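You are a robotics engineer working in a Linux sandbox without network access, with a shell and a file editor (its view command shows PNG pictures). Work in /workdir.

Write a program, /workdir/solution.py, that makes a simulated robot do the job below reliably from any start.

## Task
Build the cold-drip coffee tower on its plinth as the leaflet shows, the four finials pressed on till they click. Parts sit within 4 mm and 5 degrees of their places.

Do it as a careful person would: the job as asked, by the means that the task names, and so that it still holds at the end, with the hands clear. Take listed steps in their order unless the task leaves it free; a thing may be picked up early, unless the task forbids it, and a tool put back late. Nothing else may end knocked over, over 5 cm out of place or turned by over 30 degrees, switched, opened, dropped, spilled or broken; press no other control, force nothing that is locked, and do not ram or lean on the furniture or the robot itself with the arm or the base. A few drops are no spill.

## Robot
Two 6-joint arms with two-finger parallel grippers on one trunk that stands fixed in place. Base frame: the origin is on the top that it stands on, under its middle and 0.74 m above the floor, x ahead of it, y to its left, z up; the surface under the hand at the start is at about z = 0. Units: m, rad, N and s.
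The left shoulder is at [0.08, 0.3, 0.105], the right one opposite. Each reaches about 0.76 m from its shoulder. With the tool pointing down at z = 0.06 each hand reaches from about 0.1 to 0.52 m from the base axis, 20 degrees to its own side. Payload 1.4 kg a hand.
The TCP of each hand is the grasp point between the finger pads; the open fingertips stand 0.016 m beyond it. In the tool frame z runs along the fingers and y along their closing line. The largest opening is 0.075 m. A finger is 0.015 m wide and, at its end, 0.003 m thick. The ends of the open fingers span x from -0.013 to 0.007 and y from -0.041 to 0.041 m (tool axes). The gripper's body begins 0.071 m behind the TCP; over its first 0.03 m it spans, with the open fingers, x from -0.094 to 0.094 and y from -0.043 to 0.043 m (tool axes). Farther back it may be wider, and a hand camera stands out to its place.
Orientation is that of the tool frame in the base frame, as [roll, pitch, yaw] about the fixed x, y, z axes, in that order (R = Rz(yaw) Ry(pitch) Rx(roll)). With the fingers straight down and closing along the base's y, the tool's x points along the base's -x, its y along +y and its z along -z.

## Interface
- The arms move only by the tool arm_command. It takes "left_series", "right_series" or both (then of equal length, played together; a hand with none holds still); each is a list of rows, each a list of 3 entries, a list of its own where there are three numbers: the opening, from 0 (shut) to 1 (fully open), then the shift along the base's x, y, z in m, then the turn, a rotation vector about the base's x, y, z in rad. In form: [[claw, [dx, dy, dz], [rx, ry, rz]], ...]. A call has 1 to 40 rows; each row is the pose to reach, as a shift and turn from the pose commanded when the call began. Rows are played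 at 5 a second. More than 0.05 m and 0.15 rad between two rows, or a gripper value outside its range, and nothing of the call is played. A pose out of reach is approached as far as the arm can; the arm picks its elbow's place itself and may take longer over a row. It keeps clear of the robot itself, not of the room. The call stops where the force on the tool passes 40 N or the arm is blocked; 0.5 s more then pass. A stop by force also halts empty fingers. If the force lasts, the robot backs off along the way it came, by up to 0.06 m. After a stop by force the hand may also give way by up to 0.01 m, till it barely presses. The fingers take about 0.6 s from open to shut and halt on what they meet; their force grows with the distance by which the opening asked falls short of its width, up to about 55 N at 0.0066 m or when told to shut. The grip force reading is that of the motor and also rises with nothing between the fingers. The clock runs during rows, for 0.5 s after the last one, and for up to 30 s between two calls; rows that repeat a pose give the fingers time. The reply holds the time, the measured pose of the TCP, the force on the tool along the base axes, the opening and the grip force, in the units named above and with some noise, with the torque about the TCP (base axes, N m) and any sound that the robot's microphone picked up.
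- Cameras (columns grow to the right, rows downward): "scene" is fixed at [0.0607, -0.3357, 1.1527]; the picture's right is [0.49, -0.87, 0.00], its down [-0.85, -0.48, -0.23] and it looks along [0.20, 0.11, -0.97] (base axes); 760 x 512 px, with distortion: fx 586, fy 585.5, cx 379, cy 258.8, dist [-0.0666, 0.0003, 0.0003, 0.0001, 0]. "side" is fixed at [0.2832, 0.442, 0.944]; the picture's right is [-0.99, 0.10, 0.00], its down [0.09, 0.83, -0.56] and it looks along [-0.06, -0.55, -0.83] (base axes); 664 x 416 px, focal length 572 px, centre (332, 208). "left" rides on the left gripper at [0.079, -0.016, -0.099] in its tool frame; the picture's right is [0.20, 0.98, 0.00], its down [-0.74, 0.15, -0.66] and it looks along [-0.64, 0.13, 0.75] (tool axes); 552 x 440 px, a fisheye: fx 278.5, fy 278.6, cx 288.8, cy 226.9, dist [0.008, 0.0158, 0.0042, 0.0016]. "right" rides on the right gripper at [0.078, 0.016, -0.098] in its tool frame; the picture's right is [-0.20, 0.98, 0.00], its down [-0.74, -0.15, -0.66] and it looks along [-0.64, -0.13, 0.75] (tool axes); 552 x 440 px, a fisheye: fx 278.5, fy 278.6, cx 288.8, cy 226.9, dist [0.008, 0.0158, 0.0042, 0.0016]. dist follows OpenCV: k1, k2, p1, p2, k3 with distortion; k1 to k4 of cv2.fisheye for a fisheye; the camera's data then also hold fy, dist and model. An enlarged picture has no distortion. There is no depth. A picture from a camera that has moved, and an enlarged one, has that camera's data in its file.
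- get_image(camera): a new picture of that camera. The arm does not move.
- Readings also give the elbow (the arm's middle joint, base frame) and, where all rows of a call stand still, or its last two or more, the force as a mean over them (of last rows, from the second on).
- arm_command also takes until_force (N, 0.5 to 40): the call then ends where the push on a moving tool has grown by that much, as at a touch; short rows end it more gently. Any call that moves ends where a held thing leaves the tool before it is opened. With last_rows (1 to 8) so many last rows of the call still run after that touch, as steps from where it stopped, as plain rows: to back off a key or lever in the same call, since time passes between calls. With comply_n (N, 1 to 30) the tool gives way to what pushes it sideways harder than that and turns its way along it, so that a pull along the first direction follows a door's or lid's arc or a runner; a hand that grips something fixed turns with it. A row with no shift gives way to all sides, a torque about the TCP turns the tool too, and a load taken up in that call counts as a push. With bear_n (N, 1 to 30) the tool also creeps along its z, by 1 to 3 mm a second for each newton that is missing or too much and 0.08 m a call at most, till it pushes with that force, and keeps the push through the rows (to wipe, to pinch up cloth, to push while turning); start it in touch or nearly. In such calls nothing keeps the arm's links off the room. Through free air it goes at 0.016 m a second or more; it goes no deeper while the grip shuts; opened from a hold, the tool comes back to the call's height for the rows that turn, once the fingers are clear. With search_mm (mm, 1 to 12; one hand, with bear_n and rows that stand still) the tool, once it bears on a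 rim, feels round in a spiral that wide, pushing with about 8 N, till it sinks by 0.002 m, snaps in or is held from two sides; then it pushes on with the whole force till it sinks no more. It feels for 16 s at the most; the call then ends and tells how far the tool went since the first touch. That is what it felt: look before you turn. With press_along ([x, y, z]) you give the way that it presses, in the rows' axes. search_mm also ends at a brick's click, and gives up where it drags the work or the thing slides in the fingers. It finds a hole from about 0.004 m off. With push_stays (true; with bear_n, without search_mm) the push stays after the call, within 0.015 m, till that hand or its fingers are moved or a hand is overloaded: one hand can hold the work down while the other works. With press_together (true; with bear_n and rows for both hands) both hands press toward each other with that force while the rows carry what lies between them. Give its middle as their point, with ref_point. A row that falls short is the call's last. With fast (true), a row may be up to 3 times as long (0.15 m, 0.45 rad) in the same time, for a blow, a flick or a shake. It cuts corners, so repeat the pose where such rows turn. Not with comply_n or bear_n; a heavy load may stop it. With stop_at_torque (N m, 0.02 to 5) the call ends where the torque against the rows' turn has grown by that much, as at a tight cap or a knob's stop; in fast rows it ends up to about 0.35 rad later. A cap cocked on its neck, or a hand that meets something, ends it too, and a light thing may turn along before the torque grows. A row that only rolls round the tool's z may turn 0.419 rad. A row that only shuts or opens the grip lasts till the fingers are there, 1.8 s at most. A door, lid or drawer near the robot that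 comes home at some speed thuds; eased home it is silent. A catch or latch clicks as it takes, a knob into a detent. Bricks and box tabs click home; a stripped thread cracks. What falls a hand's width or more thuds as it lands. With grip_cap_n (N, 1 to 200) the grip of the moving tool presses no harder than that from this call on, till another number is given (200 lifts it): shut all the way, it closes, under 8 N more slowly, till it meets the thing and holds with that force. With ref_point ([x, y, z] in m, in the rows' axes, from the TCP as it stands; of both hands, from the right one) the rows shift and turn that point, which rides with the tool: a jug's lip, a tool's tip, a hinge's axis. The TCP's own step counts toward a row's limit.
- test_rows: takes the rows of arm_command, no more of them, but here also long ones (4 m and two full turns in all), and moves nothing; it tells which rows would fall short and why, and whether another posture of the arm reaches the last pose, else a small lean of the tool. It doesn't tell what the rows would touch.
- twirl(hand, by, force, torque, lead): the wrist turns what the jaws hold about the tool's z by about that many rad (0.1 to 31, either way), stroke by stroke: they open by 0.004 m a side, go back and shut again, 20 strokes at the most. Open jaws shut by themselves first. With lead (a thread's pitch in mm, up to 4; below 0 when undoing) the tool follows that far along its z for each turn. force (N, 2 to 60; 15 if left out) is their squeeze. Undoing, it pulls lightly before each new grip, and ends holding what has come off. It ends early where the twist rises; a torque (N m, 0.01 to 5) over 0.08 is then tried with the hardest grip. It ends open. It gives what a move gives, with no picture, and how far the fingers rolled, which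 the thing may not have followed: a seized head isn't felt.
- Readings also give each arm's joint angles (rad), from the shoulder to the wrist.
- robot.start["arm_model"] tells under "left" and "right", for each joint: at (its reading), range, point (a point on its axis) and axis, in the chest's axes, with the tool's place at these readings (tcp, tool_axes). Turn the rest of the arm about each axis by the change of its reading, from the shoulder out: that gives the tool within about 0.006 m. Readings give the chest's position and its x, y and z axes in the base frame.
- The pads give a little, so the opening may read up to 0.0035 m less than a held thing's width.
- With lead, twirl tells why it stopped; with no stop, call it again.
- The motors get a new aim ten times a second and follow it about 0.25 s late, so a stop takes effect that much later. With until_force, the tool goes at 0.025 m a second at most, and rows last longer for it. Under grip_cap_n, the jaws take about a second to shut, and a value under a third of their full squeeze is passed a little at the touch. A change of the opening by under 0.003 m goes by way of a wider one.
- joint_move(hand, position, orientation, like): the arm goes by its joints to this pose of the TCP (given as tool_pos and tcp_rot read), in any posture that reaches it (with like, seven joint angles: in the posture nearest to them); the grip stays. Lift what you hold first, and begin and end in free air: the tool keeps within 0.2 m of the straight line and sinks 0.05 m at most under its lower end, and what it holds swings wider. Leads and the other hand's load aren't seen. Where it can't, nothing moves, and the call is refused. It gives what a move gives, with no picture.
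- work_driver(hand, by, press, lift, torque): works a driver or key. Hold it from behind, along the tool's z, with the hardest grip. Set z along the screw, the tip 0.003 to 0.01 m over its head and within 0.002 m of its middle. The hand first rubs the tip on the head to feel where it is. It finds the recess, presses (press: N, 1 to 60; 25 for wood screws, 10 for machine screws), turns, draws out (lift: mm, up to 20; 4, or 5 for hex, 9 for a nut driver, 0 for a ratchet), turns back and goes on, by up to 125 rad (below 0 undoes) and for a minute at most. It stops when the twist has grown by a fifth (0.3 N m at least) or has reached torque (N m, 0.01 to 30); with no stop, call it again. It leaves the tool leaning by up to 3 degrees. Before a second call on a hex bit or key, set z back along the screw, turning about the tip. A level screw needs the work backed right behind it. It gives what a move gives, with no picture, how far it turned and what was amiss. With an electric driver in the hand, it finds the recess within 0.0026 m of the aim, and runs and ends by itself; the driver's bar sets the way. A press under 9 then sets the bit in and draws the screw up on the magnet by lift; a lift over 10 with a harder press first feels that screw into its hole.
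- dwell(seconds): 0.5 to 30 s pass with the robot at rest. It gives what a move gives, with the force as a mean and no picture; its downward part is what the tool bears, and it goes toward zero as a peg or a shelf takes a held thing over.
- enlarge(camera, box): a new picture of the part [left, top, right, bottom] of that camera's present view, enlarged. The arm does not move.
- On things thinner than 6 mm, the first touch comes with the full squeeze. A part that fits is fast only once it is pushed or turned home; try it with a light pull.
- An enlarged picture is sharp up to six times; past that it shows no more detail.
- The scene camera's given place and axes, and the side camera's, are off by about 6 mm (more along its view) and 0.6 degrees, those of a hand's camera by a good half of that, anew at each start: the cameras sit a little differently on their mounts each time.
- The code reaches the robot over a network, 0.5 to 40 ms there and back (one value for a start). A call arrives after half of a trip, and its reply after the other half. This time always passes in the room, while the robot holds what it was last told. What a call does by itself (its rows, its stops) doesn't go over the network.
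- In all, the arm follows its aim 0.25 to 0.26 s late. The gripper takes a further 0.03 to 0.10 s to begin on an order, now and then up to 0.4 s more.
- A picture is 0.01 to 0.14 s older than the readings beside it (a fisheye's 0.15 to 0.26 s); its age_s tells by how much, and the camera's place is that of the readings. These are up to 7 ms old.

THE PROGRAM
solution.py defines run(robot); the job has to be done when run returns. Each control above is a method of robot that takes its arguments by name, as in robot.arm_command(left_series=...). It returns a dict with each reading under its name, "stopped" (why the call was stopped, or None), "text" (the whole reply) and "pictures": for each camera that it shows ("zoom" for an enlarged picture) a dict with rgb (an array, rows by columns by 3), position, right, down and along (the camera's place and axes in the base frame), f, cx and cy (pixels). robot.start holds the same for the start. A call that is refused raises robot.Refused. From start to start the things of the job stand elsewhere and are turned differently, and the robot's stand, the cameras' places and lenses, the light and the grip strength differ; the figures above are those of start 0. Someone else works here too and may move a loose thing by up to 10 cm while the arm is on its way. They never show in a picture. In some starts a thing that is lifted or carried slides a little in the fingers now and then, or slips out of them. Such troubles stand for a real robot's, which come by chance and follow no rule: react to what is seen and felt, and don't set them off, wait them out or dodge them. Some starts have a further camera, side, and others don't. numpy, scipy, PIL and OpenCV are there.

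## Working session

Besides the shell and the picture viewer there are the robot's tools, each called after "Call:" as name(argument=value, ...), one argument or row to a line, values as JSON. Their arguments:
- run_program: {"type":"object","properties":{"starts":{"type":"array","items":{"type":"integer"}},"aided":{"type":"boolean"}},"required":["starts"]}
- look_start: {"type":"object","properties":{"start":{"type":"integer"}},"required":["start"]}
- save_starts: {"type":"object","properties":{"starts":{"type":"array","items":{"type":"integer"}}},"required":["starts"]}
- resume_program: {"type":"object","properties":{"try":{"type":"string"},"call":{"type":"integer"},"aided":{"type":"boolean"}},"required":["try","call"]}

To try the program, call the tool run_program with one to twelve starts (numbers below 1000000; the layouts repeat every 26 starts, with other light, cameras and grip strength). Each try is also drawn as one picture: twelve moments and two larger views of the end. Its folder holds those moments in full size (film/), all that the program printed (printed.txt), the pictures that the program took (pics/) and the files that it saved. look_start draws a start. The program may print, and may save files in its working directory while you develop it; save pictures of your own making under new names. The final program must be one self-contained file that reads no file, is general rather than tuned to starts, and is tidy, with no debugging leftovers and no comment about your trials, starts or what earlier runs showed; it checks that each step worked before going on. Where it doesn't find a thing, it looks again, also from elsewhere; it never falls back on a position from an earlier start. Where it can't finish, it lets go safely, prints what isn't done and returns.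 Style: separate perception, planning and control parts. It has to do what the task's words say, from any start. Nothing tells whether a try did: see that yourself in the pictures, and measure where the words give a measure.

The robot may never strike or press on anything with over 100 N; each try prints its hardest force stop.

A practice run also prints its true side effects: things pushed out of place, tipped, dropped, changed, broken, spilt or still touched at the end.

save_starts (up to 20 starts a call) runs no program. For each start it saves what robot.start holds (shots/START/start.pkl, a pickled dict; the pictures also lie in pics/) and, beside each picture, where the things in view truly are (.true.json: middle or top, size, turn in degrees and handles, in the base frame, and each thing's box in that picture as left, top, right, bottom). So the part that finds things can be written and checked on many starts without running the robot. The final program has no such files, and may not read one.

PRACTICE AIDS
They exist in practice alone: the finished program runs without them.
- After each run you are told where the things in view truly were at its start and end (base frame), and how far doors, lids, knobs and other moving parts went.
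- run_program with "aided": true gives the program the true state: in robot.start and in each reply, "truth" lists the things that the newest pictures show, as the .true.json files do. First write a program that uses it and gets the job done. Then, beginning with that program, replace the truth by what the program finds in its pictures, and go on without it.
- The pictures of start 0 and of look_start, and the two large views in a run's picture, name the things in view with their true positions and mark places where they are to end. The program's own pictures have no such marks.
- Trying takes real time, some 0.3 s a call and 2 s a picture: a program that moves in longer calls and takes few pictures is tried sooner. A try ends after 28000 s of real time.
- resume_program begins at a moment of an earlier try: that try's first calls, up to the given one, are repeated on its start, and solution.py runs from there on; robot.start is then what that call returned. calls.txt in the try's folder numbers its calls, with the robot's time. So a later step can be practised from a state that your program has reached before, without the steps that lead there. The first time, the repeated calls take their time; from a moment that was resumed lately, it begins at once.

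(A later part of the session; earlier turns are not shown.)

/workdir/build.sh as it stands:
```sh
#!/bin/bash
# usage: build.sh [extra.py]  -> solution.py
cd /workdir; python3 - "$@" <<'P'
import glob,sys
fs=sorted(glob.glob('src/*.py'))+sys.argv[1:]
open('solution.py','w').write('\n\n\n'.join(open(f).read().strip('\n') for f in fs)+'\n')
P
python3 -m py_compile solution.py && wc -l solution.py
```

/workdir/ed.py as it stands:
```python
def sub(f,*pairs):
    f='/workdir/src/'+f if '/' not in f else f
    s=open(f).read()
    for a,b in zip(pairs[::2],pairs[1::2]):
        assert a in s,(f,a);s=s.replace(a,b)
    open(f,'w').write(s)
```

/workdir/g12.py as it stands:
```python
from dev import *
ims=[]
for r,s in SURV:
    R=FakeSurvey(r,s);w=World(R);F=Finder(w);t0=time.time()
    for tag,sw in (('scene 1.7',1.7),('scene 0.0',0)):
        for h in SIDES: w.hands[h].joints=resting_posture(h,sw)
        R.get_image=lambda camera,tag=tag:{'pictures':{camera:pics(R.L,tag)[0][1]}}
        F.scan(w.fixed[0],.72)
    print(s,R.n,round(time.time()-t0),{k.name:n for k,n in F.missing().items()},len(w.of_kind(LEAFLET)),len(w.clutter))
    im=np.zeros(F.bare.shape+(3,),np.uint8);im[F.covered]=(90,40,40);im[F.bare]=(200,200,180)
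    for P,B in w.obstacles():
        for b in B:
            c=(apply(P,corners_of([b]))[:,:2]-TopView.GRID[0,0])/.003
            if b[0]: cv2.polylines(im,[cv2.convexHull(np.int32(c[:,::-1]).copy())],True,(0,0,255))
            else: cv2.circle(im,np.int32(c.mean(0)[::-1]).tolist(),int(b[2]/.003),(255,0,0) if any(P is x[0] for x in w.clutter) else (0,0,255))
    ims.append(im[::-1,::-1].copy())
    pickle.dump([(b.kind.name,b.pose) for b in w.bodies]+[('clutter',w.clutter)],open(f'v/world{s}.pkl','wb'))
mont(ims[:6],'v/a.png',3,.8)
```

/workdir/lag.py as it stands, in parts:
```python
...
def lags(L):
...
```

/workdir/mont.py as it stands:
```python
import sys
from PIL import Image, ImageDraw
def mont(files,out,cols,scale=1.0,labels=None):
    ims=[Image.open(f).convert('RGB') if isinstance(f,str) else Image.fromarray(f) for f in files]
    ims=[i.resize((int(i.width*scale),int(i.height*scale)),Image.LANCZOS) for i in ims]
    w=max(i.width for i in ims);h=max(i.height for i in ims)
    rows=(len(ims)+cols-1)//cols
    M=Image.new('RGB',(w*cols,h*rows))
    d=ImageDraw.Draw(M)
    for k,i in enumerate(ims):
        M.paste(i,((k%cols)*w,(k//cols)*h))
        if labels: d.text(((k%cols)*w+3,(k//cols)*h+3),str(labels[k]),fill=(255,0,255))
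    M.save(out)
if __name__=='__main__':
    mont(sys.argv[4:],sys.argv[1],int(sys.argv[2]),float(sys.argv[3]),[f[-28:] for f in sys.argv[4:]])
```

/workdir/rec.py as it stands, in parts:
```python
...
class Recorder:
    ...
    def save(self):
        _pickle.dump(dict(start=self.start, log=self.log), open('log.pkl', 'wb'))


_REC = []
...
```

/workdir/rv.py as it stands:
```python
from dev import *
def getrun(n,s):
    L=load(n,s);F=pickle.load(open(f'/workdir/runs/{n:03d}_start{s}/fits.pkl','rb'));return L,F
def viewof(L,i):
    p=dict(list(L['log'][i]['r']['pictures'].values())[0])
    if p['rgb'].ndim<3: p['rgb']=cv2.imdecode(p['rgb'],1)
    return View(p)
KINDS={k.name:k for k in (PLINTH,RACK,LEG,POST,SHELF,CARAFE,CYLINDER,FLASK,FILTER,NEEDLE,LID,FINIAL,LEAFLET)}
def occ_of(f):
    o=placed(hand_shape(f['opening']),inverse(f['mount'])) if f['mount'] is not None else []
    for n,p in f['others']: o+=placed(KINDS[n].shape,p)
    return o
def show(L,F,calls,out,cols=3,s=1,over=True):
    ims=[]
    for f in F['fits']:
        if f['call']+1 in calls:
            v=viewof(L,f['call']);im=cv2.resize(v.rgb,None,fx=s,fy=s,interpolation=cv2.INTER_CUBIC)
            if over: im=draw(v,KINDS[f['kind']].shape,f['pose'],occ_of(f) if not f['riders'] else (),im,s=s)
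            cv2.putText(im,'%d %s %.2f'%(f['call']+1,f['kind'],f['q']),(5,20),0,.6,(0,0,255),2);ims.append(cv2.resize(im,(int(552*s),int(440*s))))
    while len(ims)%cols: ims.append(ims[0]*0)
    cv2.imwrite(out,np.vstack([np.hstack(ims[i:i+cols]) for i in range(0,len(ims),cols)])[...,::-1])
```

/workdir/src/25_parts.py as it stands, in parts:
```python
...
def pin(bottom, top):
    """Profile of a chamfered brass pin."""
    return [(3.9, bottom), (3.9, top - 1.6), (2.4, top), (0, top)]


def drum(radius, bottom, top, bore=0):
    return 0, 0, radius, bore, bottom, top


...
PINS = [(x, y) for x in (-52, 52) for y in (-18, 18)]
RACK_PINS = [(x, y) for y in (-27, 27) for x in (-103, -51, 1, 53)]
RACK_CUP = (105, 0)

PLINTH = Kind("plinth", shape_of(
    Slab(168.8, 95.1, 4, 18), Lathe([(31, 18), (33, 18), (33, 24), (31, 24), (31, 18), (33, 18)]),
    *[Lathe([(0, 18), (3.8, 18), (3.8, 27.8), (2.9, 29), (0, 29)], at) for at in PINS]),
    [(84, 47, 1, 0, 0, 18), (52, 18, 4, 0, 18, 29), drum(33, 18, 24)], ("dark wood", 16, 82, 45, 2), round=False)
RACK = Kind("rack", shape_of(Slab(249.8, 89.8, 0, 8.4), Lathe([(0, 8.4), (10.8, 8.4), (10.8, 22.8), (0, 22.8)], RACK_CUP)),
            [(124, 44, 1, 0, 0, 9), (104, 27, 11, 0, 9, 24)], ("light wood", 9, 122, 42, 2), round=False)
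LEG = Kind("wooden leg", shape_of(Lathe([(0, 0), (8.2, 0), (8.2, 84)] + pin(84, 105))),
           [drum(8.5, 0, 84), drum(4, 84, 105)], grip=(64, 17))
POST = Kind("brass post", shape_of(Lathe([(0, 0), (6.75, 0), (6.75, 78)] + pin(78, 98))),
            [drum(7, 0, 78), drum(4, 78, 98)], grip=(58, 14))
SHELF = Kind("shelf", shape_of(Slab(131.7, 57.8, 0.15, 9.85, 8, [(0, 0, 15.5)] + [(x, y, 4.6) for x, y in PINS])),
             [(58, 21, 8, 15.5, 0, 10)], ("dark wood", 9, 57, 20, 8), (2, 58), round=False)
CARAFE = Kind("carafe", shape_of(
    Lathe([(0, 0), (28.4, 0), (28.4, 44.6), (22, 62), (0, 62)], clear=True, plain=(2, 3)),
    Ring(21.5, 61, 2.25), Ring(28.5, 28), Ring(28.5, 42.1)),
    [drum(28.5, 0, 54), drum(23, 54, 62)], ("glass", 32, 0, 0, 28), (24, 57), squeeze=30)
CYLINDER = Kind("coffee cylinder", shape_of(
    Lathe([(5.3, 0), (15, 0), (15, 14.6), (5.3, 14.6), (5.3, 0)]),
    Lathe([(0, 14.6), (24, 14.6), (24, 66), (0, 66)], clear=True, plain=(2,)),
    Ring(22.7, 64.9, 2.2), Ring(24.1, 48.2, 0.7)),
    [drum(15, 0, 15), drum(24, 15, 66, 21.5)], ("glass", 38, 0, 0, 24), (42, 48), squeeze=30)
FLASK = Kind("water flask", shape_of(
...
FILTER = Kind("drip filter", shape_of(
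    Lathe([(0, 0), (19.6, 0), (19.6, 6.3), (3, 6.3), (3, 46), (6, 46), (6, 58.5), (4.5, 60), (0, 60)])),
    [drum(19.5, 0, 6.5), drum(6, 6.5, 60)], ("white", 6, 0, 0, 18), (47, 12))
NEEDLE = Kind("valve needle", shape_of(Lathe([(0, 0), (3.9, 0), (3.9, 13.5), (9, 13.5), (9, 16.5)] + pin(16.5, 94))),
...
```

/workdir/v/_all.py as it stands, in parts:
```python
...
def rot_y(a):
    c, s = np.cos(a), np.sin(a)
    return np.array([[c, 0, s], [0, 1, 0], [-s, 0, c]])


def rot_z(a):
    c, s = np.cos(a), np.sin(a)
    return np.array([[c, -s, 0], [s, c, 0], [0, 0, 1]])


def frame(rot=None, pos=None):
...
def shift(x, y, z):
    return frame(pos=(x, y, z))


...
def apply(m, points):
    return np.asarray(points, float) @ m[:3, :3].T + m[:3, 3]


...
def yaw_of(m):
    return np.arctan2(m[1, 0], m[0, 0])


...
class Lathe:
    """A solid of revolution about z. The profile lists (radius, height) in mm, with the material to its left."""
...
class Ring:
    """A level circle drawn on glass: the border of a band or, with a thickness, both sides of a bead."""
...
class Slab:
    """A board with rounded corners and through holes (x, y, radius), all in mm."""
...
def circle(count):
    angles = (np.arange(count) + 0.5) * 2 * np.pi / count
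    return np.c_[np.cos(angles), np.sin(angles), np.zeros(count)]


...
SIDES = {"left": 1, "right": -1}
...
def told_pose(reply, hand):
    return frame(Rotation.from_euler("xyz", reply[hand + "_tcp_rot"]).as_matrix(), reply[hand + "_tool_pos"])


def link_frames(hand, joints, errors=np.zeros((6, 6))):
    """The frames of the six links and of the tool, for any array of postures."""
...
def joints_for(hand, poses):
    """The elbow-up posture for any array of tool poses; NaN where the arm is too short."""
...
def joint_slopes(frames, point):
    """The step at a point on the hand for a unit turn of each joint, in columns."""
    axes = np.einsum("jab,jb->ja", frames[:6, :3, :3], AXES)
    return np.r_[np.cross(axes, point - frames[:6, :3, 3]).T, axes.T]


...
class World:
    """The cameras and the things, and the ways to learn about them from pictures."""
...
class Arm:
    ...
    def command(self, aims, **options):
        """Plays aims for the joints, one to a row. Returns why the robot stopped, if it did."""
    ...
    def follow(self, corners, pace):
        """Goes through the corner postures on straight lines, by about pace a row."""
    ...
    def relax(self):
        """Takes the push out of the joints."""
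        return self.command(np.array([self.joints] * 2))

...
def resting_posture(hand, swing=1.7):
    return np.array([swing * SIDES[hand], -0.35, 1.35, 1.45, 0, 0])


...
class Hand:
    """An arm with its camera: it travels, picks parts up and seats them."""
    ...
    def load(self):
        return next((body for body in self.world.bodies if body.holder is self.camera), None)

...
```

```bash
cd /workdir; python3 - <<'E'
import sys;sys.path.insert(0,'/workdir')
from lag import *
np.set_printoptions(precision=1)
n=0
for s in (1,3):
  D=lags(load(10,s))
  for a,d in zip(D,D[1:]):
    if len(d['A'])==5 and np.abs(d['A'][0]-d['A'][1]).max()<1e-9 and d['i']<330:
        n+=1
        if n%2==0 and n<90: print(s,d['i'],d['load'],'cmd',(d['A'][-1]-d['q0'])*1000,'moved',(d['q']-d['q0'])*1000,'prevlag',(a['A'][-1]-a['q'])*1000)
E
```

```text
1 39 0 cmd [ 0.  17.5  0.  -6.3  0.  26.1] moved [ 0.6  1.7  3.1  5.  -0.  15.5] prevlag [ 0.7 15.5  3.5 -9.4 -2.6 13.4]
1 41 0 cmd [ -0.   -0.    0.  -13.8   0.   -0. ] moved [ 0.1 -0.9 -0.9 -5.3 -0.1  0.1] prevlag [ -0.6   9.5   1.3 -15.   -0.    0.4]
1 73 0 cmd [ -0.   13.6  -0.  -24.6  -0.   32.7] moved [ 3.2  5.6 -3.1 -5.9  1.9 23.2] prevlag [-3.9  6.6  4.2 -8.8  0.5 -2.6]
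1 86 16 cmd [  0.   -0.  -22.2   0.   -0.   17.2] moved [  1.2   0.9 -19.1   3.1  -0.7   7.9] prevlag [  2.7 -17.1  10.7 -16.9   4.7   4.3]
1 88 16 cmd [ 0.   6.1  0.   0.  -0.   0. ] moved [-0.7 -6.3  3.5  0.8 -0.1 -0.7] prevlag [ 1.1  9.5 -2.  -3.5  1.8 -5.8]
1 90 16 cmd [  0.    0.   -0.  -20.   -0.  -13.6] moved [ 0.3  0.9 -0.8 -3.9  1.3 -3.6] prevlag [-1.8  2.4 -5.5  4.4 -0.3 -1.7]
1 92 16 cmd [  0.   -0.    0.  -20.7  -0.    0. ] moved [ -0.2  -0.5   3.6 -13.1   0.5   0.8] prevlag [ 0.  -0.6 -4.1  2.7  0.1  0. ]
1 109 0 cmd [ 0.   5.6  0.   3.  -0.  -4.6] moved [-0.1 -6.8  1.1 -8.6  2.1  4.9] prevlag [  0.2   7.8  -3.4 -13.   -0.4  -5.4]
1 121 16 cmd [  0.    0.   -0.    0.  -13.7 -17.1] moved [ 0.8 -0.3  0.2 -0.2 -0.7 -7. ] prevlag [  2.3  -0.4   0.5  -3.3  -9.5 -10. ]
1 123 16 cmd [ -0.   -0.    0.    0.  -14.6 -14.2] moved [-1.1  0.1 -0.5  2.1 -1.5 -7.9] prevlag [ -0.8   0.3  -2.3   2.7 -15.8  -2. ]
1 140 0 cmd [ -0.   13.9  -0.    0.  -11.8   0. ] moved [-1.9  3.2 -2.2  4.7 -5.  -3.1] prevlag [  2.1 -13.6  16.3 -16.5  -1.8  -0.3]
1 152 16 cmd [  0.    0.   -0.    2.4  -0.  -12.2] moved [-1.6 -2.1  2.2 -9.  -2.5 -2.6] prevlag [-2.1  8.6 -1.7  4.1 -0.1 -1.1]
1 179 16 cmd [  0.   13.5  -0.    0.   -0.  -16.3] moved [-2.8 -1.1 -1.2  2.4 -2.1 -9.7] prevlag [  1.8  10.1   9.  -12.5   5.4  10.8]
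1 181 16 cmd [ -0.   -0.   -0.    0.  -11.2   0. ] moved [-0.8 -0.1 -0.6  0.4 -3.5  1.1] prevlag [ 5.7 11.9 -1.4 -0.3  1.1 -4.5]
1 197 0 cmd [ -0.  -22.3  -0.    0.   -0.    0. ] moved [-0.2 -9.6  0.5 -3.2  1.2  4.8] prevlag [-3.  -1.   1.3 -2.7 -0.3  1.8]
1 217 57 cmd [ 0.   0.  -0.   0.   0.  14.3] moved [-1.   0.3 -1.3  2.1 -0.2  2.1] prevlag [ 0.8 11.1  0.  -3.3  0.7  1.1]
1 228 57 cmd [-0.  13.8  0.  -0.  12.7 15.6] moved [-1.6 -0.1  1.6  2.   1.6  5.7] prevlag [  0.9  11.1 -13.3   8.9   1.7   5.1]
1 230 57 cmd [ 0.   0.   0.   6.1 11.8 -0. ] moved [-0.2 -1.1  0.5  5.3  1.7  0.4] prevlag [-1.1 -0.9  1.5  5.   1.7  0.1]
1 240 57 cmd [ 0.  -0.   6.4  0.  -0.  -0. ] moved [ 0.7  0.8  2.   0.7 -0.2 -0.8] prevlag [  2.8   8.1 -11.2   7.5   5.8   5.6]
1 242 57 cmd [ 0.   0.   2.8  0.   0.  -0. ] moved [-0.1 -2.  -4.3  0.5  0.2 -0.8] prevlag [-0.5 -1.7  7.4 -4.2  0.2 -0.8]
1 244 57 cmd [0.  0.  0.  0.  0.  4.7] moved [-0.3 -1.1  1.   1.9 -0.8 -6.9] prevlag [-0.3 -0.8  2.2  9.6 -1.  -1.7]
1 246 57 cmd [-0.  -0.  -0.   6.3 11.5 -0. ] moved [-3.3 -1.9  1.5 -4.6 -2.  -1.9] prevlag [-2.7 -2.2  2.7 -4.8 -0.9  9.2]
1 265 0 cmd [ 0.  16.2  0.   0.   0.   0. ] moved [-1.   6.3  2.2 -1.5  0.1 -1.1] prevlag [-0.5 16.   0.4  9.9  0.  -0.5]
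1 277 47 cmd [  0.    4.1   0.   -0.    0.  -13.4] moved [ 0.5 -1.2 -1.3  1.7 -0.1 -5.1] prevlag [ -1.    4.7  -9.6  -0.3  -1.7 -12.4]
1 279 47 cmd [  0.   -0.    6.2   0.    0.  -12.4] moved [-1.   2.1 -7.1  6.2 -0.1 -5.6] prevlag [ 0.9  6.5  1.2 -4.6  1.8 -8.6]
1 281 47 cmd [ 0.  -0.  -0.   0.   0.  -4.4] moved [-0.2 -0.7  1.5  2.1  0.   4.4] prevlag [ 2.2  0.3 -0.6  7.9  0.2  0.1]
1 297 0 cmd [  0.   14.    0.    2.    0.  -25.8] moved [  4.3  10.6  -0.  -13.4   4.3 -11.7] prevlag [-2.5  7.8  4.3 -8.4 -5.8 -5.6]
1 311 11 cmd [  0.   -0.  -18.2  -0.    0.   21.4] moved [ -0.2  -3.7 -12.3  -3.1   1.4  13.2] prevlag [  4.2 -17.4   9.5 -14.   -3.8   1.2]
1 313 11 cmd [ 0.  -0.   3.8 -0.   0.   0. ] moved [-2.6 -0.1 -0.5 -3.3 -1.5  1. ] prevlag [ -0.8   1.5  -3.6   5.4  -1.4 -11.1]
1 315 11 cmd [ 0.  14.8  3.1  0.   0.  -0. ] moved [ 0.1 12.5  2.4  0.3  0.5  1.5] prevlag [ 2.2 15.3 -6.2  0.5  2.1  2.3]
1 317 11 cmd [  0.    4.4   0.   -0.    0.  -12.4] moved [-0.8 -4.3  5.4 -0.9  0.  -2.6] prevlag [ -1.2   7.9 -15.4   3.4  -0.5  -0.3]
3 44 0 cmd [ 0.   0.   0.  -0.   0.  18.8] moved [-0.6 -0.1  0.3 -0.4 -0.5 12.1] prevlag [-1.   4.4  0.7 -0.2  1.5  7.6]
3 56 56 cmd [ -0.  -20.6   0.   -0.   -0.   -0. ] moved [ 3.5 -8.9 -1.2  3.1  0.7  1.7] prevlag [ -1.   -1.4  -0.9 -13.4  -0.1  -8. ]
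3 58 56 cmd [ -0.    3.4   0.  -21.6  -0.   -0. ] moved [ 0.9 -0.7 -0.2 -3.2  1.8  1. ] prevlag [ 3.6  4.2 -0.2 -1.2  0.7  0.5]
3 60 56 cmd [ 0.   4.3  0.   2.1 -0.   2.1] moved [-1.2 -2.5  0.3 -4.1 -1.  -5.5] prevlag [ -2.    4.6  -0.5 -17.6   0.8   5. ]
3 77 0 cmd [  0.   21.   -0.  -18.    0.    0.5] moved [ 2.1 12.8  0.4 -3.2 -1.2 -3.2] prevlag [ -3.6   6.7   6.8 -10.7  -4.2   0.4]
3 90 16 cmd [  0.   -0.    0.  -14.1   0.  -22.3] moved [  1.3   2.4  -1.7  -1.4  -1.2 -12.6] prevlag [ -6.7 -11.6   8.1 -12.8   5.3   3.7]
3 92 16 cmd [ 0. -0. -0.  0.  0.  4.] moved [ 0.2 -0.1 -0.3  0.3 -0.2 -1.8] prevlag [-3.3 10.6 -1.1 -0.8  0.5  6.5]
3 109 0 cmd [  9.4   3.2  -0.    0.   -0.  -20.4] moved [  8.2   2.6  -1.    0.9  -0.5 -14.6] prevlag [ 2.3  4.9 -0.8  9.8  0.6 -0.9]
3 111 0 cmd [-0.   3.5 -0.   0.  -0.  -4.7] moved [-3.2  0.5 -0.4  0.3 -1.1  3.7] prevlag [-0.6  2.1  1.5 -0.5 -1.4 -7.2]
3 123 16 cmd [ 11.9  15.4  -0.    0.   -0.  -28.5] moved [  4.8  14.6  -1.5   3.4  -3.1 -25.6] prevlag [  8.3 -13.4  17.5 -18.9  10.9   9.8]
3 125 16 cmd [-0.   6.2 -0.   0.  -0.  14. ] moved [ 2.6 -0.7  0.4  0.2  1.2 14.3] prevlag [  2.3 -14.9   0.8   0.2  -0.2  -7.3]
3 142 0 cmd [  8.1  33.1  -0.    0.    0.  -25.9] moved [  1.9  25.8   0.    0.9  -1.1 -19.4] prevlag [ -4.9   4.3  10.6 -11.   -1.7  -1.8]
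3 144 0 cmd [ 8.7 -0.  -0.   0.   0.  -2.8] moved [-6.6  0.3 -0.6  0.8 -0.7 -3.6] prevlag [ 9.1 -0.9  0.6 -0.2  0.7 -2.3]
```

```bash
cd /workdir; cat > h4.py <<'E'
from lag import *
import matplotlib
E
cat > h4.py <<'E'
from lag import *
X=[];Y=[]
for s in (1,3):
    L=load(10,s)
    for d in lags(L):
        r=L['log'][d['i']-1]['r'];h=d['h'];fr=link_frames(h,d['q'])
        w=np.r_[r[h+'_force'],r[h+'_torque']];X.append(d['A'][-1]-d['q']);Y.append(joint_slopes(fr,fr[6,:3,3]).T@w)
X=np.array(X);Y=np.array(Y);print(len(X))
for j in range(6):
    k=np.polyfit(X[:,j],Y[:,j],1);print(j,k,np.std(Y[:,j]-np.polyval(k,X[:,j])),np.std(X[:,j]),np.corrcoef(X[:,j],Y[:,j])[0,1])
im=np.full((600,1500,3),255,np.uint8)
for j in range(6):
    c=np.array([250+500*(j%3),150+300*(j//3)]);cv2.line(im,(c[0]-200,c[1]),(c[0]+200,c[1]),(0,0,0));cv2.line(im,(c[0],c[1]-140),(c[0],c[1]+140),(0,0,0))
    for x,y in zip(X[:,j],Y[:,j]): cv2.circle(im,(int(c[0]+x*4000),int(c[1]-y*(50 if j<3 else 200))),2,(200,0,0),-1)
cv2.imwrite('v/a.png',im)
E
python3 h4.py
```

```text
568
0 [-9.2912  0.003 ] 0.20299033368991062 0.0032969273931259704 -0.14921699251889795
1 [-0.6474 -0.032 ] 0.5317617787539849 0.008758831291766883 -0.010662360766085899
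2 [-61.7566   0.1658] 0.6319083772121199 0.010187088977596102 -0.7055413428496288
3 [11.8808  0.0648] 0.5075715696034592 0.010511067712838813 0.238908915617866
4 [-1.5569 -0.0014] 0.10843705800035139 0.0055555289306438325 -0.07951393159340772
5 [-3.6781  0.0047] 0.057528308075945986 0.006178505336128209 -0.3673958261599035
```

View /workdir/v/a.png

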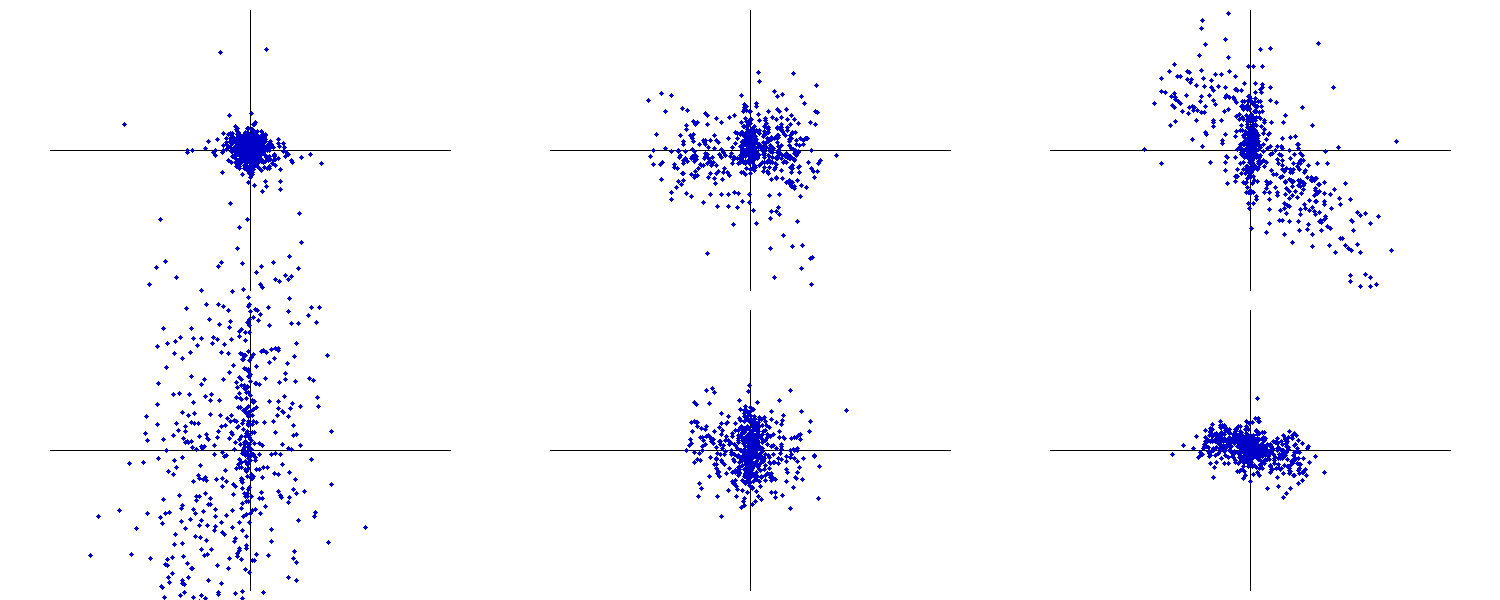

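```bash
cd /workdir; cat g12.py | tail -15; cat g13.py; python3 - <<'E'
import sys;sys.path.insert(0,'/workdir')
from dev import *
for s in (0,1,2,3,5,7,9,10,12):
    W=pickle.load(open(f'/workdir/v/world{s}.pkl','rb'))
    B=W[0] if isinstance(W,tuple) else W['bodies']
    print(s,[(n[:6],p[:2,3].round(2).tolist(),round(np.degrees(yaw_of(p)))) for n,p in B if n in('plinth','rack','leaflet')])
    if s==1: print([(n[:6],p[:2,3].round(2).tolist()) for n,p in B if n not in('wooden leg','brass post')])
E
```

```text
    R=FakeSurvey(r,s);w=World(R);F=Finder(w);t0=time.time()
    for tag,sw in (('scene 1.7',1.7),('scene 0.0',0)):
        for h in SIDES: w.hands[h].joints=resting_posture(h,sw)
        R.get_image=lambda camera,tag=tag:{'pictures':{camera:pics(R.L,tag)[0][1]}}
        F.scan(w.fixed[0],.72)
    print(s,R.n,round(time.time()-t0),{k.name:n for k,n in F.missing().items()},len(w.of_kind(LEAFLET)),len(w.clutter))
    im=np.zeros(F.bare.shape+(3,),np.uint8);im[F.covered]=(90,40,40);im[F.bare]=(200,200,180)
    for P,B in w.obstacles():
        for b in B:
            c=(apply(P,corners_of([b]))[:,:2]-TopView.GRID[0,0])/.003
            if b[0]: cv2.polylines(im,[cv2.convexHull(np.int32(c[:,::-1]).copy())],True,(0,0,255))
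            else: cv2.circle(im,np.int32(c.mean(0)[::-1]).tolist(),int(b[2]/.003),(255,0,0) if any(P is x[0] for x in w.clutter) else (0,0,255))
    ims.append(im[::-1,::-1].copy())
    pickle.dump([(b.kind.name,b.pose) for b in w.bodies]+[('clutter',w.clutter)],open(f'v/world{s}.pkl','wb'))
mont(ims[:6],'v/a.png',3,.8)
from dev import *
K={k.name:k for k in list(STOCK)+[LEG,POST,NEEDLE,LEAFLET]}
for s in (0,3,9,1,5,10,12,2):
    W=pickle.load(open(f'v/world{s}.pkl','rb'));T=truth(s)
    class B: pass
    def mk(k,P): b=B();b.kind=k;b.pose=P;b.seated=False;return b
    bodies=[mk(K[n],P) for n,P in W[:-1] if n in('plinth','rack','leaflet','finial')]+[mk(KN[t['name']],tpose(t)) for t in T]
    steps=leaflet_steps();steps[0].body=pl=bodies[0];o=[];t0=time.time()
    for st in steps[1:]:
        seat=seat_of(st,pl);opt=[]
        for b in bodies:
            if b.kind is st.kind and not b.seated:
                opt+=[(t.score,b,t) for t in plan_transfers([Space(h,[(x.pose,x.kind.blocks) for x in bodies if x is not b]) for h in SIDES],st.kind,b.pose,seat,st.depth)]
        if opt: sc,b,t=max(opt,key=lambda x:x[0]);o.append('%s:%s%d/%d'%(st.kind.name.split()[-1][:3],t.hand[0],round(np.degrees(np.arcsin(t.grasp[0,2]))),sc*100))
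        else:
            c=[b for b in bodies if b.kind is st.kind and not b.seated];b=c[0] if c else mk(st.kind,seat);o.append(st.kind.name.split()[-1][:3]+(':NONE' if c else ':-'))
        b.pose=seat;b.seated=True;st.body=b
    print(s,round(time.time()-t0),*o)Traceback (most recent call last):
  File "<stdin>", line 5, in <module>
TypeError: list indices must be integers or slices, not str
```

```bash
cd /workdir; python3 - <<'E'
import sys;sys.path.insert(0,'/workdir')
from dev import *
for s in (0,1,2,3,5,7,9,10,12):
    B=pickle.load(open(f'/workdir/v/world{s}.pkl','rb'))[:-1]
    print(s,[(n[:6],p[:2,3].round(2).tolist(),round(np.degrees(yaw_of(p)))) for n,p in B if n in('plinth','rack')])
    if s==1: print([(n[:6],p[:2,3].round(2).tolist()) for n,p in B if n not in('wooden leg','brass post')])
E
```

```text
0 [('plinth', [0.26, -0.21], 90), ('rack', [0.39, 0.04], -83)]
1 [('plinth', [0.26, -0.01], 90), ('rack', [0.43, 0.25], -104)]
[('plinth', [0.26, -0.01]), ('leafle', [0.52, 0.0]), ('rack', [0.43, 0.25]), ('valve ', [0.4, 0.15]), ('shelf', [0.26, 0.31]), ('shelf', [0.14, 0.18]), ('coffee', [0.44, -0.47]), ('carafe', [0.42, -0.31]), ('lid', [0.33, -0.38]), ('finial', [0.12, -0.02]), ('finial', [0.46, 0.03]), ('finial', [0.32, -0.28]), ('finial', [0.32, -0.23])]
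2 [('plinth', [0.27, -0.31], 90), ('rack', [0.4, -0.03], -72)]
3 [('plinth', [0.21, 0.1], 90), ('rack', [0.25, 0.35], -101)]
5 [('plinth', [0.27, -0.11], 90), ('rack', [0.37, 0.19], -93)]
7 [('rack', [0.33, 0.04], -98)]
9 [('plinth', [0.26, -0.17], 135), ('rack', [0.15, 0.08], -73)]
10 [('plinth', [0.26, 0.04], 90), ('rack', [0.41, 0.3], -76)]
12 [('plinth', [0.27, -0.41], 90), ('rack', [0.34, -0.11], -91)]
```

View /workdir/runs/010_start1/film/00_0s.png

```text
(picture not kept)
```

```bash
cd /workdir; python3 - <<'E'
from ed import sub
sub('25_parts.py',
'''    Slab(168.8, 95.1, 4, 18), Lathe([(31, 18), (33, 18), (33, 24), (31, 24), (31, 18), (33, 18)]),
    *[Lathe([(0, 18), (3.8, 18), (3.8, 27.8), (2.9, 29), (0, 29)], at) for at in PINS]),
    [(84, 47, 1, 0, 0, 18), (52, 18, 4, 0, 18, 29), drum(33, 18, 24)], ("dark wood", 16, 82, 45, 2), round=False)''',
'''    Slab(169.9, 95.9, 1.5, 18.5), Lathe([(31.1, 20), (33, 20), (33, 25.9), (31.1, 25.9), (31.1, 20), (33, 20)]),
    *[Lathe([(0, 20), (3.9, 20), (3.9, 29.5), (2.75, 30.9), (0, 30.9)], at) for at in PINS]),
    [(84, 47, 1, 0, 0, 20), (52, 18, 4, 0, 20, 31), drum(33, 20, 26)], ("dark wood", 18, 82, 45, 2), round=False)''',
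'(3.9, top - 1.6), (2.4, top)','(3.9, top - 1.5), (2.45, top)',
'(8.2, 0), (8.2, 84)','(8.25, 0), (8.25, 84)','(6.75, 0), (6.75, 78)','(6.9, 0), (6.9, 78)',
'Slab(131.7, 57.8, 0.15, 9.85, 8, [(0, 0, 15.5)] + [(x, y, 4.6)','Slab(131.8, 57.6, 0.15, 9.85, 8, [(0, 0, 15.5)] + [(x, y, 4.55)',
'''(28.4, 0), (28.4, 44.6), (22, 62), (0, 62)], clear=True, plain=(2, 3)),
    Ring(21.5, 61, 2.25), Ring(28.5, 28), Ring(28.5, 42.1)),''','''(28.45, 0), (28.45, 45.2), (22, 62), (0, 62)], clear=True, plain=(2, 3)),
    Ring(21.7, 61, 2.05), Ring(28.55, 28.4), Ring(28.55, 42.7)),''',
'''    Lathe([(5.3, 0), (15, 0), (15, 14.6), (5.3, 14.6), (5.3, 0)]),
    Lathe([(0, 14.6), (24, 14.6), (24, 66), (0, 66)], clear=True, plain=(2,)),
    Ring(22.7, 64.9, 2.2), Ring(24.1, 48.2, 0.7)),
    [drum(15, 0, 15), drum(24, 15, 66, 21.5)]''','''    SPIGOT, Lathe([(0, 15.9), (23.95, 15.9), (23.95, 66), (0, 66)], clear=True, plain=(2,)),
    Ring(22.35, 65, 2.05), Ring(24.2, 49.2, 0.7)),
    [drum(15, 0, 16), drum(24, 16, 66, 21)]''',
'''    Lathe([(5.3, 0), (15, 0), (15, 14.6), (5.3, 14.6), (5.3, 0)]),
    Lathe([(0, 14.6), (28.4, 14.6), (28.4, 72), (0, 72)], clear=True, plain=(2,)),
    Ring(27.1, 70.9, 2.2), *[Ring(28.45, z, 0.75) for z in (30.6, 42.6, 54.6)]),
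    [drum(15, 0, 15), drum(28.5, 15, 72, 26)]''','''    SPIGOT, Lathe([(0, 15.9), (28.45, 15.9), (28.45, 72), (0, 72)], clear=True, plain=(2,)),
    Ring(26.85, 71, 2.05), *[Ring(28.65, z, 0.75) for z in (31.5, 43.3, 55.1)]),
    [drum(15, 0, 16), drum(28.5, 16, 72, 25.5)]''',
'''Lathe([(0, 0), (19.6, 0), (19.6, 6.3), (3, 6.3), (3, 46), (6, 46), (6, 58.5), (4.5, 60), (0, 60)])),
    [drum(19.5, 0, 6.5), drum(6, 6.5, 60)], ("white", 6,''','''Lathe([(0, 0), (17.3, 0), (19.45, 2.7), (19.45, 9), (3, 9), (3, 46.7), (5.95, 46.7), (5.95, 58.4), (4.5, 60),
           (0, 60)])),
    [drum(19.5, 0, 9), drum(6, 9, 60)], ("white", 8,''',
'RACK_CUP = (105, 0)\n','RACK_CUP = (105, 0)\nSPIGOT = Lathe([(5.25, 0), (13.6, 0), (14.95, 1.3), (14.95, 15.9), (5.25, 15.9), (5.25, 0)])\n')
E
cat > e8.py <<'E'
def run(robot):
    robot = Recorder(robot)
    _REC.append(robot)
    w = World(robot)
    H = {n: Hand(w, n) for n in SIDES}
    for h in H.values():
        h.arm.opening = 0
        h.arm.follow([resting_posture(h.name, 0)], 0.035)
    H['left'].arm.follow([resting_posture('left')], 0.04)
    a = H['right'].arm
    out = []
    for (x, y, yaw, tilt) in ((.38, -.15, .44, .4), (.38, -.15, .44, .85), (.38, -.15, 1.3, .6), (.28, -.16, .55, .15)):
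        P = lambda z, dx=0, dy=0: frame(rot_z(yaw) @ rot_y(np.pi - tilt), (x + dx, y + dy, z)) @ shift(0, 0, -.016)
        a.follow([joints_for('right', P(.13))], .03)
        a.follow([joints_for('right', P(.03))], .02)
        a.command(np.array([joints_for('right', P(z)) for z in np.linspace(.03, -.01, 20)]))
        last = (-.01, 0, 0)
        for t in ((-.02, 0, 0), (-.03, 0, 0), (-.04, 0, 0), (-.04, .006, -.01), (-.04, -.006, .01), (-.04, 0, 0), (-.03, 0, 0), (-.02, 0, 0), (-.01, 0, 0)):
            A = np.array([joints_for('right', P(*u)) for u in np.linspace(last, t, 5)[1:]])
            a.command(A)
            r = robot.dwell(seconds=2)
            out.append((tilt, t, A[-1], joints_for('right', told_pose(r, 'right')), r['right_force'], r['right_torque']))
            last = t
        a.follow([joints_for('right', P(.13))], .02)
    _pickle.dump(out, open('press.pkl', 'wb'))
    rng = np.random.default_rng(0)
    out = []
    for k in range(8):
        q = joints_for('right', frame(rot_z(.5) @ rot_y(np.pi - .55), (.33, -.15, .17 + .02 * rng.normal())))
        for mode in range(3):
            a.follow([q + rng.normal(size=6) * .04], .02)
            a.follow([q], .01)
            if mode:
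                a.relax()
            if mode == 2:
                a.relax()
            q0, hold = a.joints, joints_for('right', a.aim)
            hold[1] = q0[1] + .01
            a.command(hold + np.outer(np.linspace(0, 1, 6)[1:], [0, .025, 0, 0, 0, 0]))
            out.append((mode, a.joints - q0))
    _pickle.dump(out, open('fine.pkl', 'wb'))
    robot.save()
E
./build.sh rec.py e8.py
```

```text
1741 solution.py
```

Call:
run_program(
  starts=[1],
  aided=true,
)

```text
start 1: the program ran to its end; ended at 333 s after 187 calls; force stops 9, the hardest at 57 N; side effects: none; picture: runs/011_start1/film.png
truly, at the start (base frame, m): wooden leg middle [0.428, 0.352, 0.062], turned -104.0 degrees; brass post middle [0.481, 0.34, 0.058], turned -104.0 degrees; wooden leg middle [0.416, 0.302, 0.062], turned -104.0 degrees; brass post middle [0.469, 0.289, 0.058], turned -104.0 degrees; wooden leg middle [0.404, 0.251, 0.062], turned -104.0 degrees; brass post middle [0.456, 0.239, 0.058], turned -104.0 degrees; wooden leg middle [0.391, 0.201, 0.062], turned -104.0 degrees; brass post middle [0.444, 0.188, 0.058], turned -104.0 degrees; tower shelf middle [0.146, 0.175, 0.005], turned -165.0 degrees; tower shelf middle [0.265, 0.31, 0.005], turned 81.0 degrees; carafe middle [0.428, -0.315, 0.031], turned 108.0 degrees; narrow coffee cylinder middle [0.443, -0.473, 0.033], turned 111.0 degrees; wide water flask middle [0.136, -0.145, 0.036], turned 43.0 degrees; drip filter middle [0.219, -0.483, 0.03], turned 68.0 degrees; valve needle middle [0.405, 0.144, 0.057], turned -104.0 degrees; flask lid middle [0.331, -0.379, 0.012], turned -16.0 degrees
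truly, at the end (base frame, m): wooden leg middle [0.428, 0.352, 0.062], turned -104.0 degrees; brass post middle [0.481, 0.34, 0.058], turned -104.0 degrees; wooden leg middle [0.416, 0.302, 0.062], turned -104.0 degrees; brass post middle [0.469, 0.289, 0.058], turned -104.0 degrees; wooden leg middle [0.404, 0.251, 0.062], turned -104.0 degrees; brass post middle [0.456, 0.239, 0.058], turned -104.0 degrees; wooden leg middle [0.391, 0.201, 0.062], turned -104.0 degrees; brass post middle [0.444, 0.188, 0.058], turned -104.0 degrees; tower shelf middle [0.146, 0.175, 0.005], turned -165.0 degrees; tower shelf middle [0.265, 0.31, 0.005], turned 81.0 degrees; carafe middle [0.428, -0.315, 0.031], turned 108.0 degrees; narrow coffee cylinder middle [0.443, -0.473, 0.033], turned 111.0 degrees; wide water flask middle [0.136, -0.145, 0.036], turned 43.0 degrees; drip filter middle [0.219, -0.483, 0.03], turned 68.0 degrees; valve needle middle [0.405, 0.144, 0.057], turned -104.0 degrees; flask lid middle [0.331, -0.379, 0.012], turned -16.0 degrees
```

```bash
cd /workdir; python3 - <<'E'
import sys;sys.path.insert(0,'/workdir')
from dev import *
np.set_printoptions(precision=1)
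O=pickle.load(open('runs/011_start1/press.pkl','rb'))
for tilt,t,A,q,F,T in O:
    fr=link_frames('right',q);tip=apply(fr[6],(0,0,.016));J=joint_slopes(fr,tip)
    print(tilt,np.array(t)*1000,'tip',tip*1000,'lag',(A-q)*1000,'F',np.array(F),'JtF',J[:3].T@F)
O=pickle.load(open('runs/011_start1/fine.pkl','rb'))
for m in range(3):
    d=np.array([x for k,x in O if k==m])*1000;print(m,d.mean(0),d.std(0))
L=load(11,1)
print([(i,l['r']['stopped']) for i,l in enumerate(L['log']) if l['r']['stopped']])
E
```

```text
0.4 [-20.   0.   0.] tip [ 381.2 -149.6    0.4] lag [ -1.4  40.6  39.8 -72.4  -3.9  -0.8] F [-2.9 -1.6 15.5] JtF [-0.1 -4.8 -3.3 -0.1  0.  -0. ]
0.4 [-30.   0.   0.] tip [ 381.1 -149.5   -0. ] lag [  -1.8   65.6   51.1 -102.7   -3.6   -0.2] F [-4.9 -2.4 21.1] JtF [-0.  -6.5 -4.1  0.1  0.  -0. ]
0.4 [-40.   0.   0.] tip [ 380.9 -149.8   -2.1] lag [  -1.5   88.2   59.2 -130.5   -4.3   -1.7] F [-7.6 -4.2 27.9] JtF [-0.2 -8.4 -4.9  0.4  0.1 -0. ]
0.4 [-40.   6. -10.] tip [ 381.6 -151.5   -2.2] lag [ -16.3   94.1   50.4 -125.5   14.8  -23.7] F [-10.5  -1.8  25.6] JtF [ 1.  -7.4 -3.6  1.  -0.6  0.2]
0.4 [-40.  -6.  10.] tip [ 379.8 -148.    -1.8] lag [   8.5   90.    56.9 -125.   -30.4   26.9] F [-7.8 -6.  27.6] JtF [-0.7 -8.2 -4.4  0.6  0.6 -0.1]
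0.4 [-40.   0.   0.] tip [ 380.8 -150.4   -2.7] lag [ -10.7   90.5   52.9 -123.4  -25.4   -2. ] F [-9.6 -2.7 26.6] JtF [ 0.6 -7.8 -4.1  0.8 -0.2  0. ]
0.4 [-30.   0.   0.] tip [ 381.4 -150.4   -0.3] lag [ -9.2  74.9  35.4 -84.3 -23.6  -2.4] F [-8.8 -3.  20.1] JtF [ 0.4 -5.8 -2.5  1.  -0.1  0. ]
0.4 [-20.   0.   0.] tip [ 381.3 -150.3    0.2] lag [ -9.6  54.7  16.8 -45.5 -23.8  -2.8] F [-8.8 -1.9 12.8] JtF [ 0.7 -3.4 -0.5  1.4 -0.3  0.1]
0.4 [-10.   0.   0.] tip [ 381.3 -150.4    0.7] lag [ -7.7  32.8   1.7 -12.5 -20.4  -2. ] F [-5.4 -1.9  5.8] JtF [ 0.2 -1.3  0.4  1.1 -0.1  0. ]
0.85 [-20.   0.   0.] tip [ 388.8 -144.5    1.8] lag [ -2.4  51.3  25.1 -25.5   1.4  -1.9] F [-8.6 -4.3 20.3] JtF [-0.1 -6.  -3.7 -1.7  0.  -0. ]
0.85 [-30.   0.   0.] tip [ 388.  -145.5   -2.1] lag [ -0.9  83.4  38.9 -80.2   1.8  -1.6] F [-13.9  -6.2  34.8] JtF [  0.1 -10.3  -6.6  -3.   -0.1   0. ]
0.85 [-40.   0.   0.] tip [ 388.1 -143.6    2.9] lag [  -1.8  145.9   58.9 -155.8    8.6   -3.3] F [-3.2 -1.   4.6] JtF [ 0.2 -1.2 -0.4 -0.2 -0.1  0. ]
0.85 [-40.   6. -10.] tip [ 388.6 -143.1    2.8] lag [ -48.6  147.8   52.  -147.2  -25.1  -35.4] F [-2.   0.   3.2] JtF [ 0.3 -0.9 -0.5 -0.2 -0.2  0. ]
0.85 [-40.  -6.  10.] tip [ 387.2 -143.     3. ] lag [  51.4  144.7   62.5 -159.5   59.8   22.9] F [-0.5 -0.3  2.7] JtF [-0.  -0.9 -0.8 -0.4  0.   0. ]
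0.85 [-40.   0.   0.] tip [ 388. -142.    3.] lag [  -8.2  144.2   56.2 -146.4    4.    -3. ] F [-0.4 -0.6  1.2] JtF [-0.1 -0.3 -0.2 -0.1  0.1 -0. ]
0.85 [-30.   0.   0.] tip [ 387.6 -143.4    2.7] lag [ -5.6 100.4  43.1 -94.5   3.2  -4.4] F [-2.8 -0.4  2.6] JtF [ 0.3 -0.6  0.1  0.1 -0.2  0. ]
0.85 [-20.   0.   0.] tip [ 388.  -142.5    2.8] lag [  0.   54.4  27.6 -30.9  17.7  -4.1] F [-2.1 -1.   3.6] JtF [ 0.  -1.  -0.4 -0.2 -0.   0. ]
0.85 [-10.   0.   0.] tip [ 388.4 -143.1    2.3] lag [-1.9 12.5  6.7 33.9  9.9 -4.6] F [-2.2 -0.7  9.6] JtF [ 0.1 -3.1 -2.6 -1.2 -0.1  0. ]
0.6 [-20.   0.   0.] tip [ 379.2 -150.3    2.4] lag [  0.5  62.7  20.5 -62.6  -1.  -10.8] F [-3.8 -5.4 19.7] JtF [-1.2 -5.9 -3.8 -0.  -0.4  0.1]
0.6 [-30.   0.   0.] tip [ 379.  -150.3    1.8] lag [  6.5  86.9  30.5 -92.7  11.3 -12.1] F [-7.5 -7.  25.7] JtF [-1.1 -7.5 -4.   0.5 -0.8  0.2]
0.6 [-40.   0.   0.] tip [ 378.5 -150.6   -1.8] lag [   8.3  104.7   38.7 -118.7   12.5  -23.6] F [-9.6 -9.4 32.6] JtF [-1.6 -9.4 -4.9  0.8 -0.9  0.3]
0.6 [-40.   6. -10.] tip [ 379.1 -151.8   -1.7] lag [  3.8 108.1  18.1 -91.9  56.  -51.9] F [-10.8  -6.9  29.8] JtF [-0.6 -8.4 -3.9  1.1 -1.5  0.4]
0.6 [-40.  -6.  10.] tip [ 378.  -149.5   -1.8] lag [  32.8  105.4   41.  -119.6    4.1  -15.7] F [ -9.2 -14.2  33. ] JtF [-3.1 -9.4 -4.8  0.8 -0.   0.2]
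0.6 [-40.   0.   0.] tip [ 378.5 -150.6   -1.6] lag [  7.7 116.7  20.4 -92.4   7.5 -51. ] F [-12.4 -10.3  30.3] JtF [-1.4 -8.3 -3.3  1.5 -0.8  0.4]
0.6 [-30.   0.   0.] tip [ 378.5 -150.6   -1.1] lag [  7.7  93.4   4.5 -53.2   7.5 -51. ] F [-10.4  -7.3  22.6] JtF [-0.8 -6.1 -2.1  1.3 -0.8  0.3]
0.6 [-20.   0.   0.] tip [ 379.4 -150.5    2.2] lag [  9.2  74.5  -4.1 -26.9  11.  -39.5] F [-8.3 -6.4 17.5] JtF [-0.8 -4.7 -1.5  1.1 -0.5  0.3]
0.6 [-10.   0.   0.] tip [ 379.2 -150.5    2.7] lag [  7.1  53.1 -19.9   6.4   8.8 -28.7] F [-6.5 -4.9  9.6] JtF [-0.6 -2.4 -0.   1.2 -0.2  0.2]
0.15 [-20.   0.   0.] tip [ 277.5 -160.3   -0.4] lag [ -6.4  39.2  44.4 -90.7  -4.5  -6.7] F [ 0.5  1.3 23. ] JtF [ 0.2 -5.6 -5.5 -0.1 -0.1  0. ]
0.15 [-30.   0.   0.] tip [ 275.7 -160.6   -2.2] lag [ -10.1   59.1   59.9 -131.1   -6.6   -8.5] F [-1.5 -1.2 29.4] JtF [-0.  -6.8 -5.7  0.7  0.1 -0. ]
0.15 [-40.   0.   0.] tip [ 275.  -161.8   -4.7] lag [  -7.9   78.1   74.  -169.3   -6.4   -8.3] F [-1.6 -1.  36. ] JtF [ 0.  -8.3 -7.1  0.8  0.  -0. ]
0.15 [-40.   6. -10.] tip [ 274.5 -161.5    1.1] lag [ -32.9   94.2   81.9 -187.8   17.   -37.9] F [ 0.1 -0.7  1.4] JtF [-0.2 -0.3 -0.2  0.1  0.1 -0. ]
0.15 [-40.  -6.  10.] tip [ 272.  -161.7    0.9] lag [  42.5   94.6   80.4 -196.4   22.    39.6] F [-0.8  0.   1.4] JtF [ 0.1 -0.3 -0.1  0.2 -0.1  0. ]
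0.15 [-40.   0.   0.] tip [ 261.  -168.1    0.7] lag [ -11.1   95.3   75.5 -236.8    2.    -7.6] F [-1.7 -1.8  2.6] JtF [-0.1 -0.3  0.4  0.7  0.1 -0. ]
0.15 [-30.   0.   0.] tip [ 261.3 -168.4   -3.1] lag [  -5.2   53.9   57.1 -187.8    7.2   -7.7] F [-7.9 -2.5 31. ] JtF [ 0.5 -6.  -3.2  2.8 -0.5  0.1]
0.15 [-20.   0.   0.] tip [ 262.1 -167.8   -0.6] lag [  -4.4   41.7   36.8 -146.2    9.2   -5.9] F [-7.9 -3.5 24.5] JtF [ 0.3 -4.5 -1.9  2.8 -0.3  0.1]
0.15 [-10.   0.   0.] tip [ 262.1 -168.    -0.1] lag [  -3.5   22.8   14.6 -105.3    9.1   -7. ] F [-7.  -2.3 14.8] JtF [ 0.5 -2.5 -0.4  2.2 -0.4  0.1]
0 [ 0.3 42.  -4.   6.4  1.4 -2.4] [1.7 3.2 3.6 1.5 5.9 3.7]
1 [ 0.5 44.1  3.4 -2.1 -0.5 -0.5] [1.4 4.1 2.7 2.9 2.  1.7]
2 [ 0.  45.6  4.8 -6.7 -1.7 -0.8] [0.5 1.9 1.9 1.7 1.4 0.8]
[(32, 'stopped in row 2 (right hand): the force on the tool passed its limit at 44 N (the readings are from after the stop); the commanded pose is now the measured one'), (34, 'stopped in row 2 (right hand): the force on the tool passed its limit at 54 N (the readings are from after the stop); the commanded pose is now the measured one'), (36, 'stopped in row 2 (right hand): the force on the tool passed its limit at 57 N (the readings are from after the stop); the commanded pose is now the measured one'), (38, 'stopped in row 2 (right hand): the force on the tool passed its limit at 44 N (the readings are from after the stop); the commanded pose is now the measured one'), (40, 'stopped in row 3 (right hand): the force on the tool passed its limit at 44 N (the readings are from after the stop); the commanded pose is now the measured one'), (42, 'stopped in row 3 (right hand): the force on the tool passed its limit at 40 N (the readings are from after the stop); the commanded pose is now the measured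 one'), (78, 'stopped in row 4 (right hand): the force on the tool passed its limit at 42 N (the readings are from after the stop); the commanded pose is now the measured one'), (80, 'stopped in row 3 (right hand): the force on the tool passed its limit at 41 N (the readings are from after the stop); the commanded pose is now the measured one'), (82, 'stopped in row 3 (right hand): the force on the tool passed its limit at 47 N (the readings are from after the stop); the commanded pose is now the measured one')]
```

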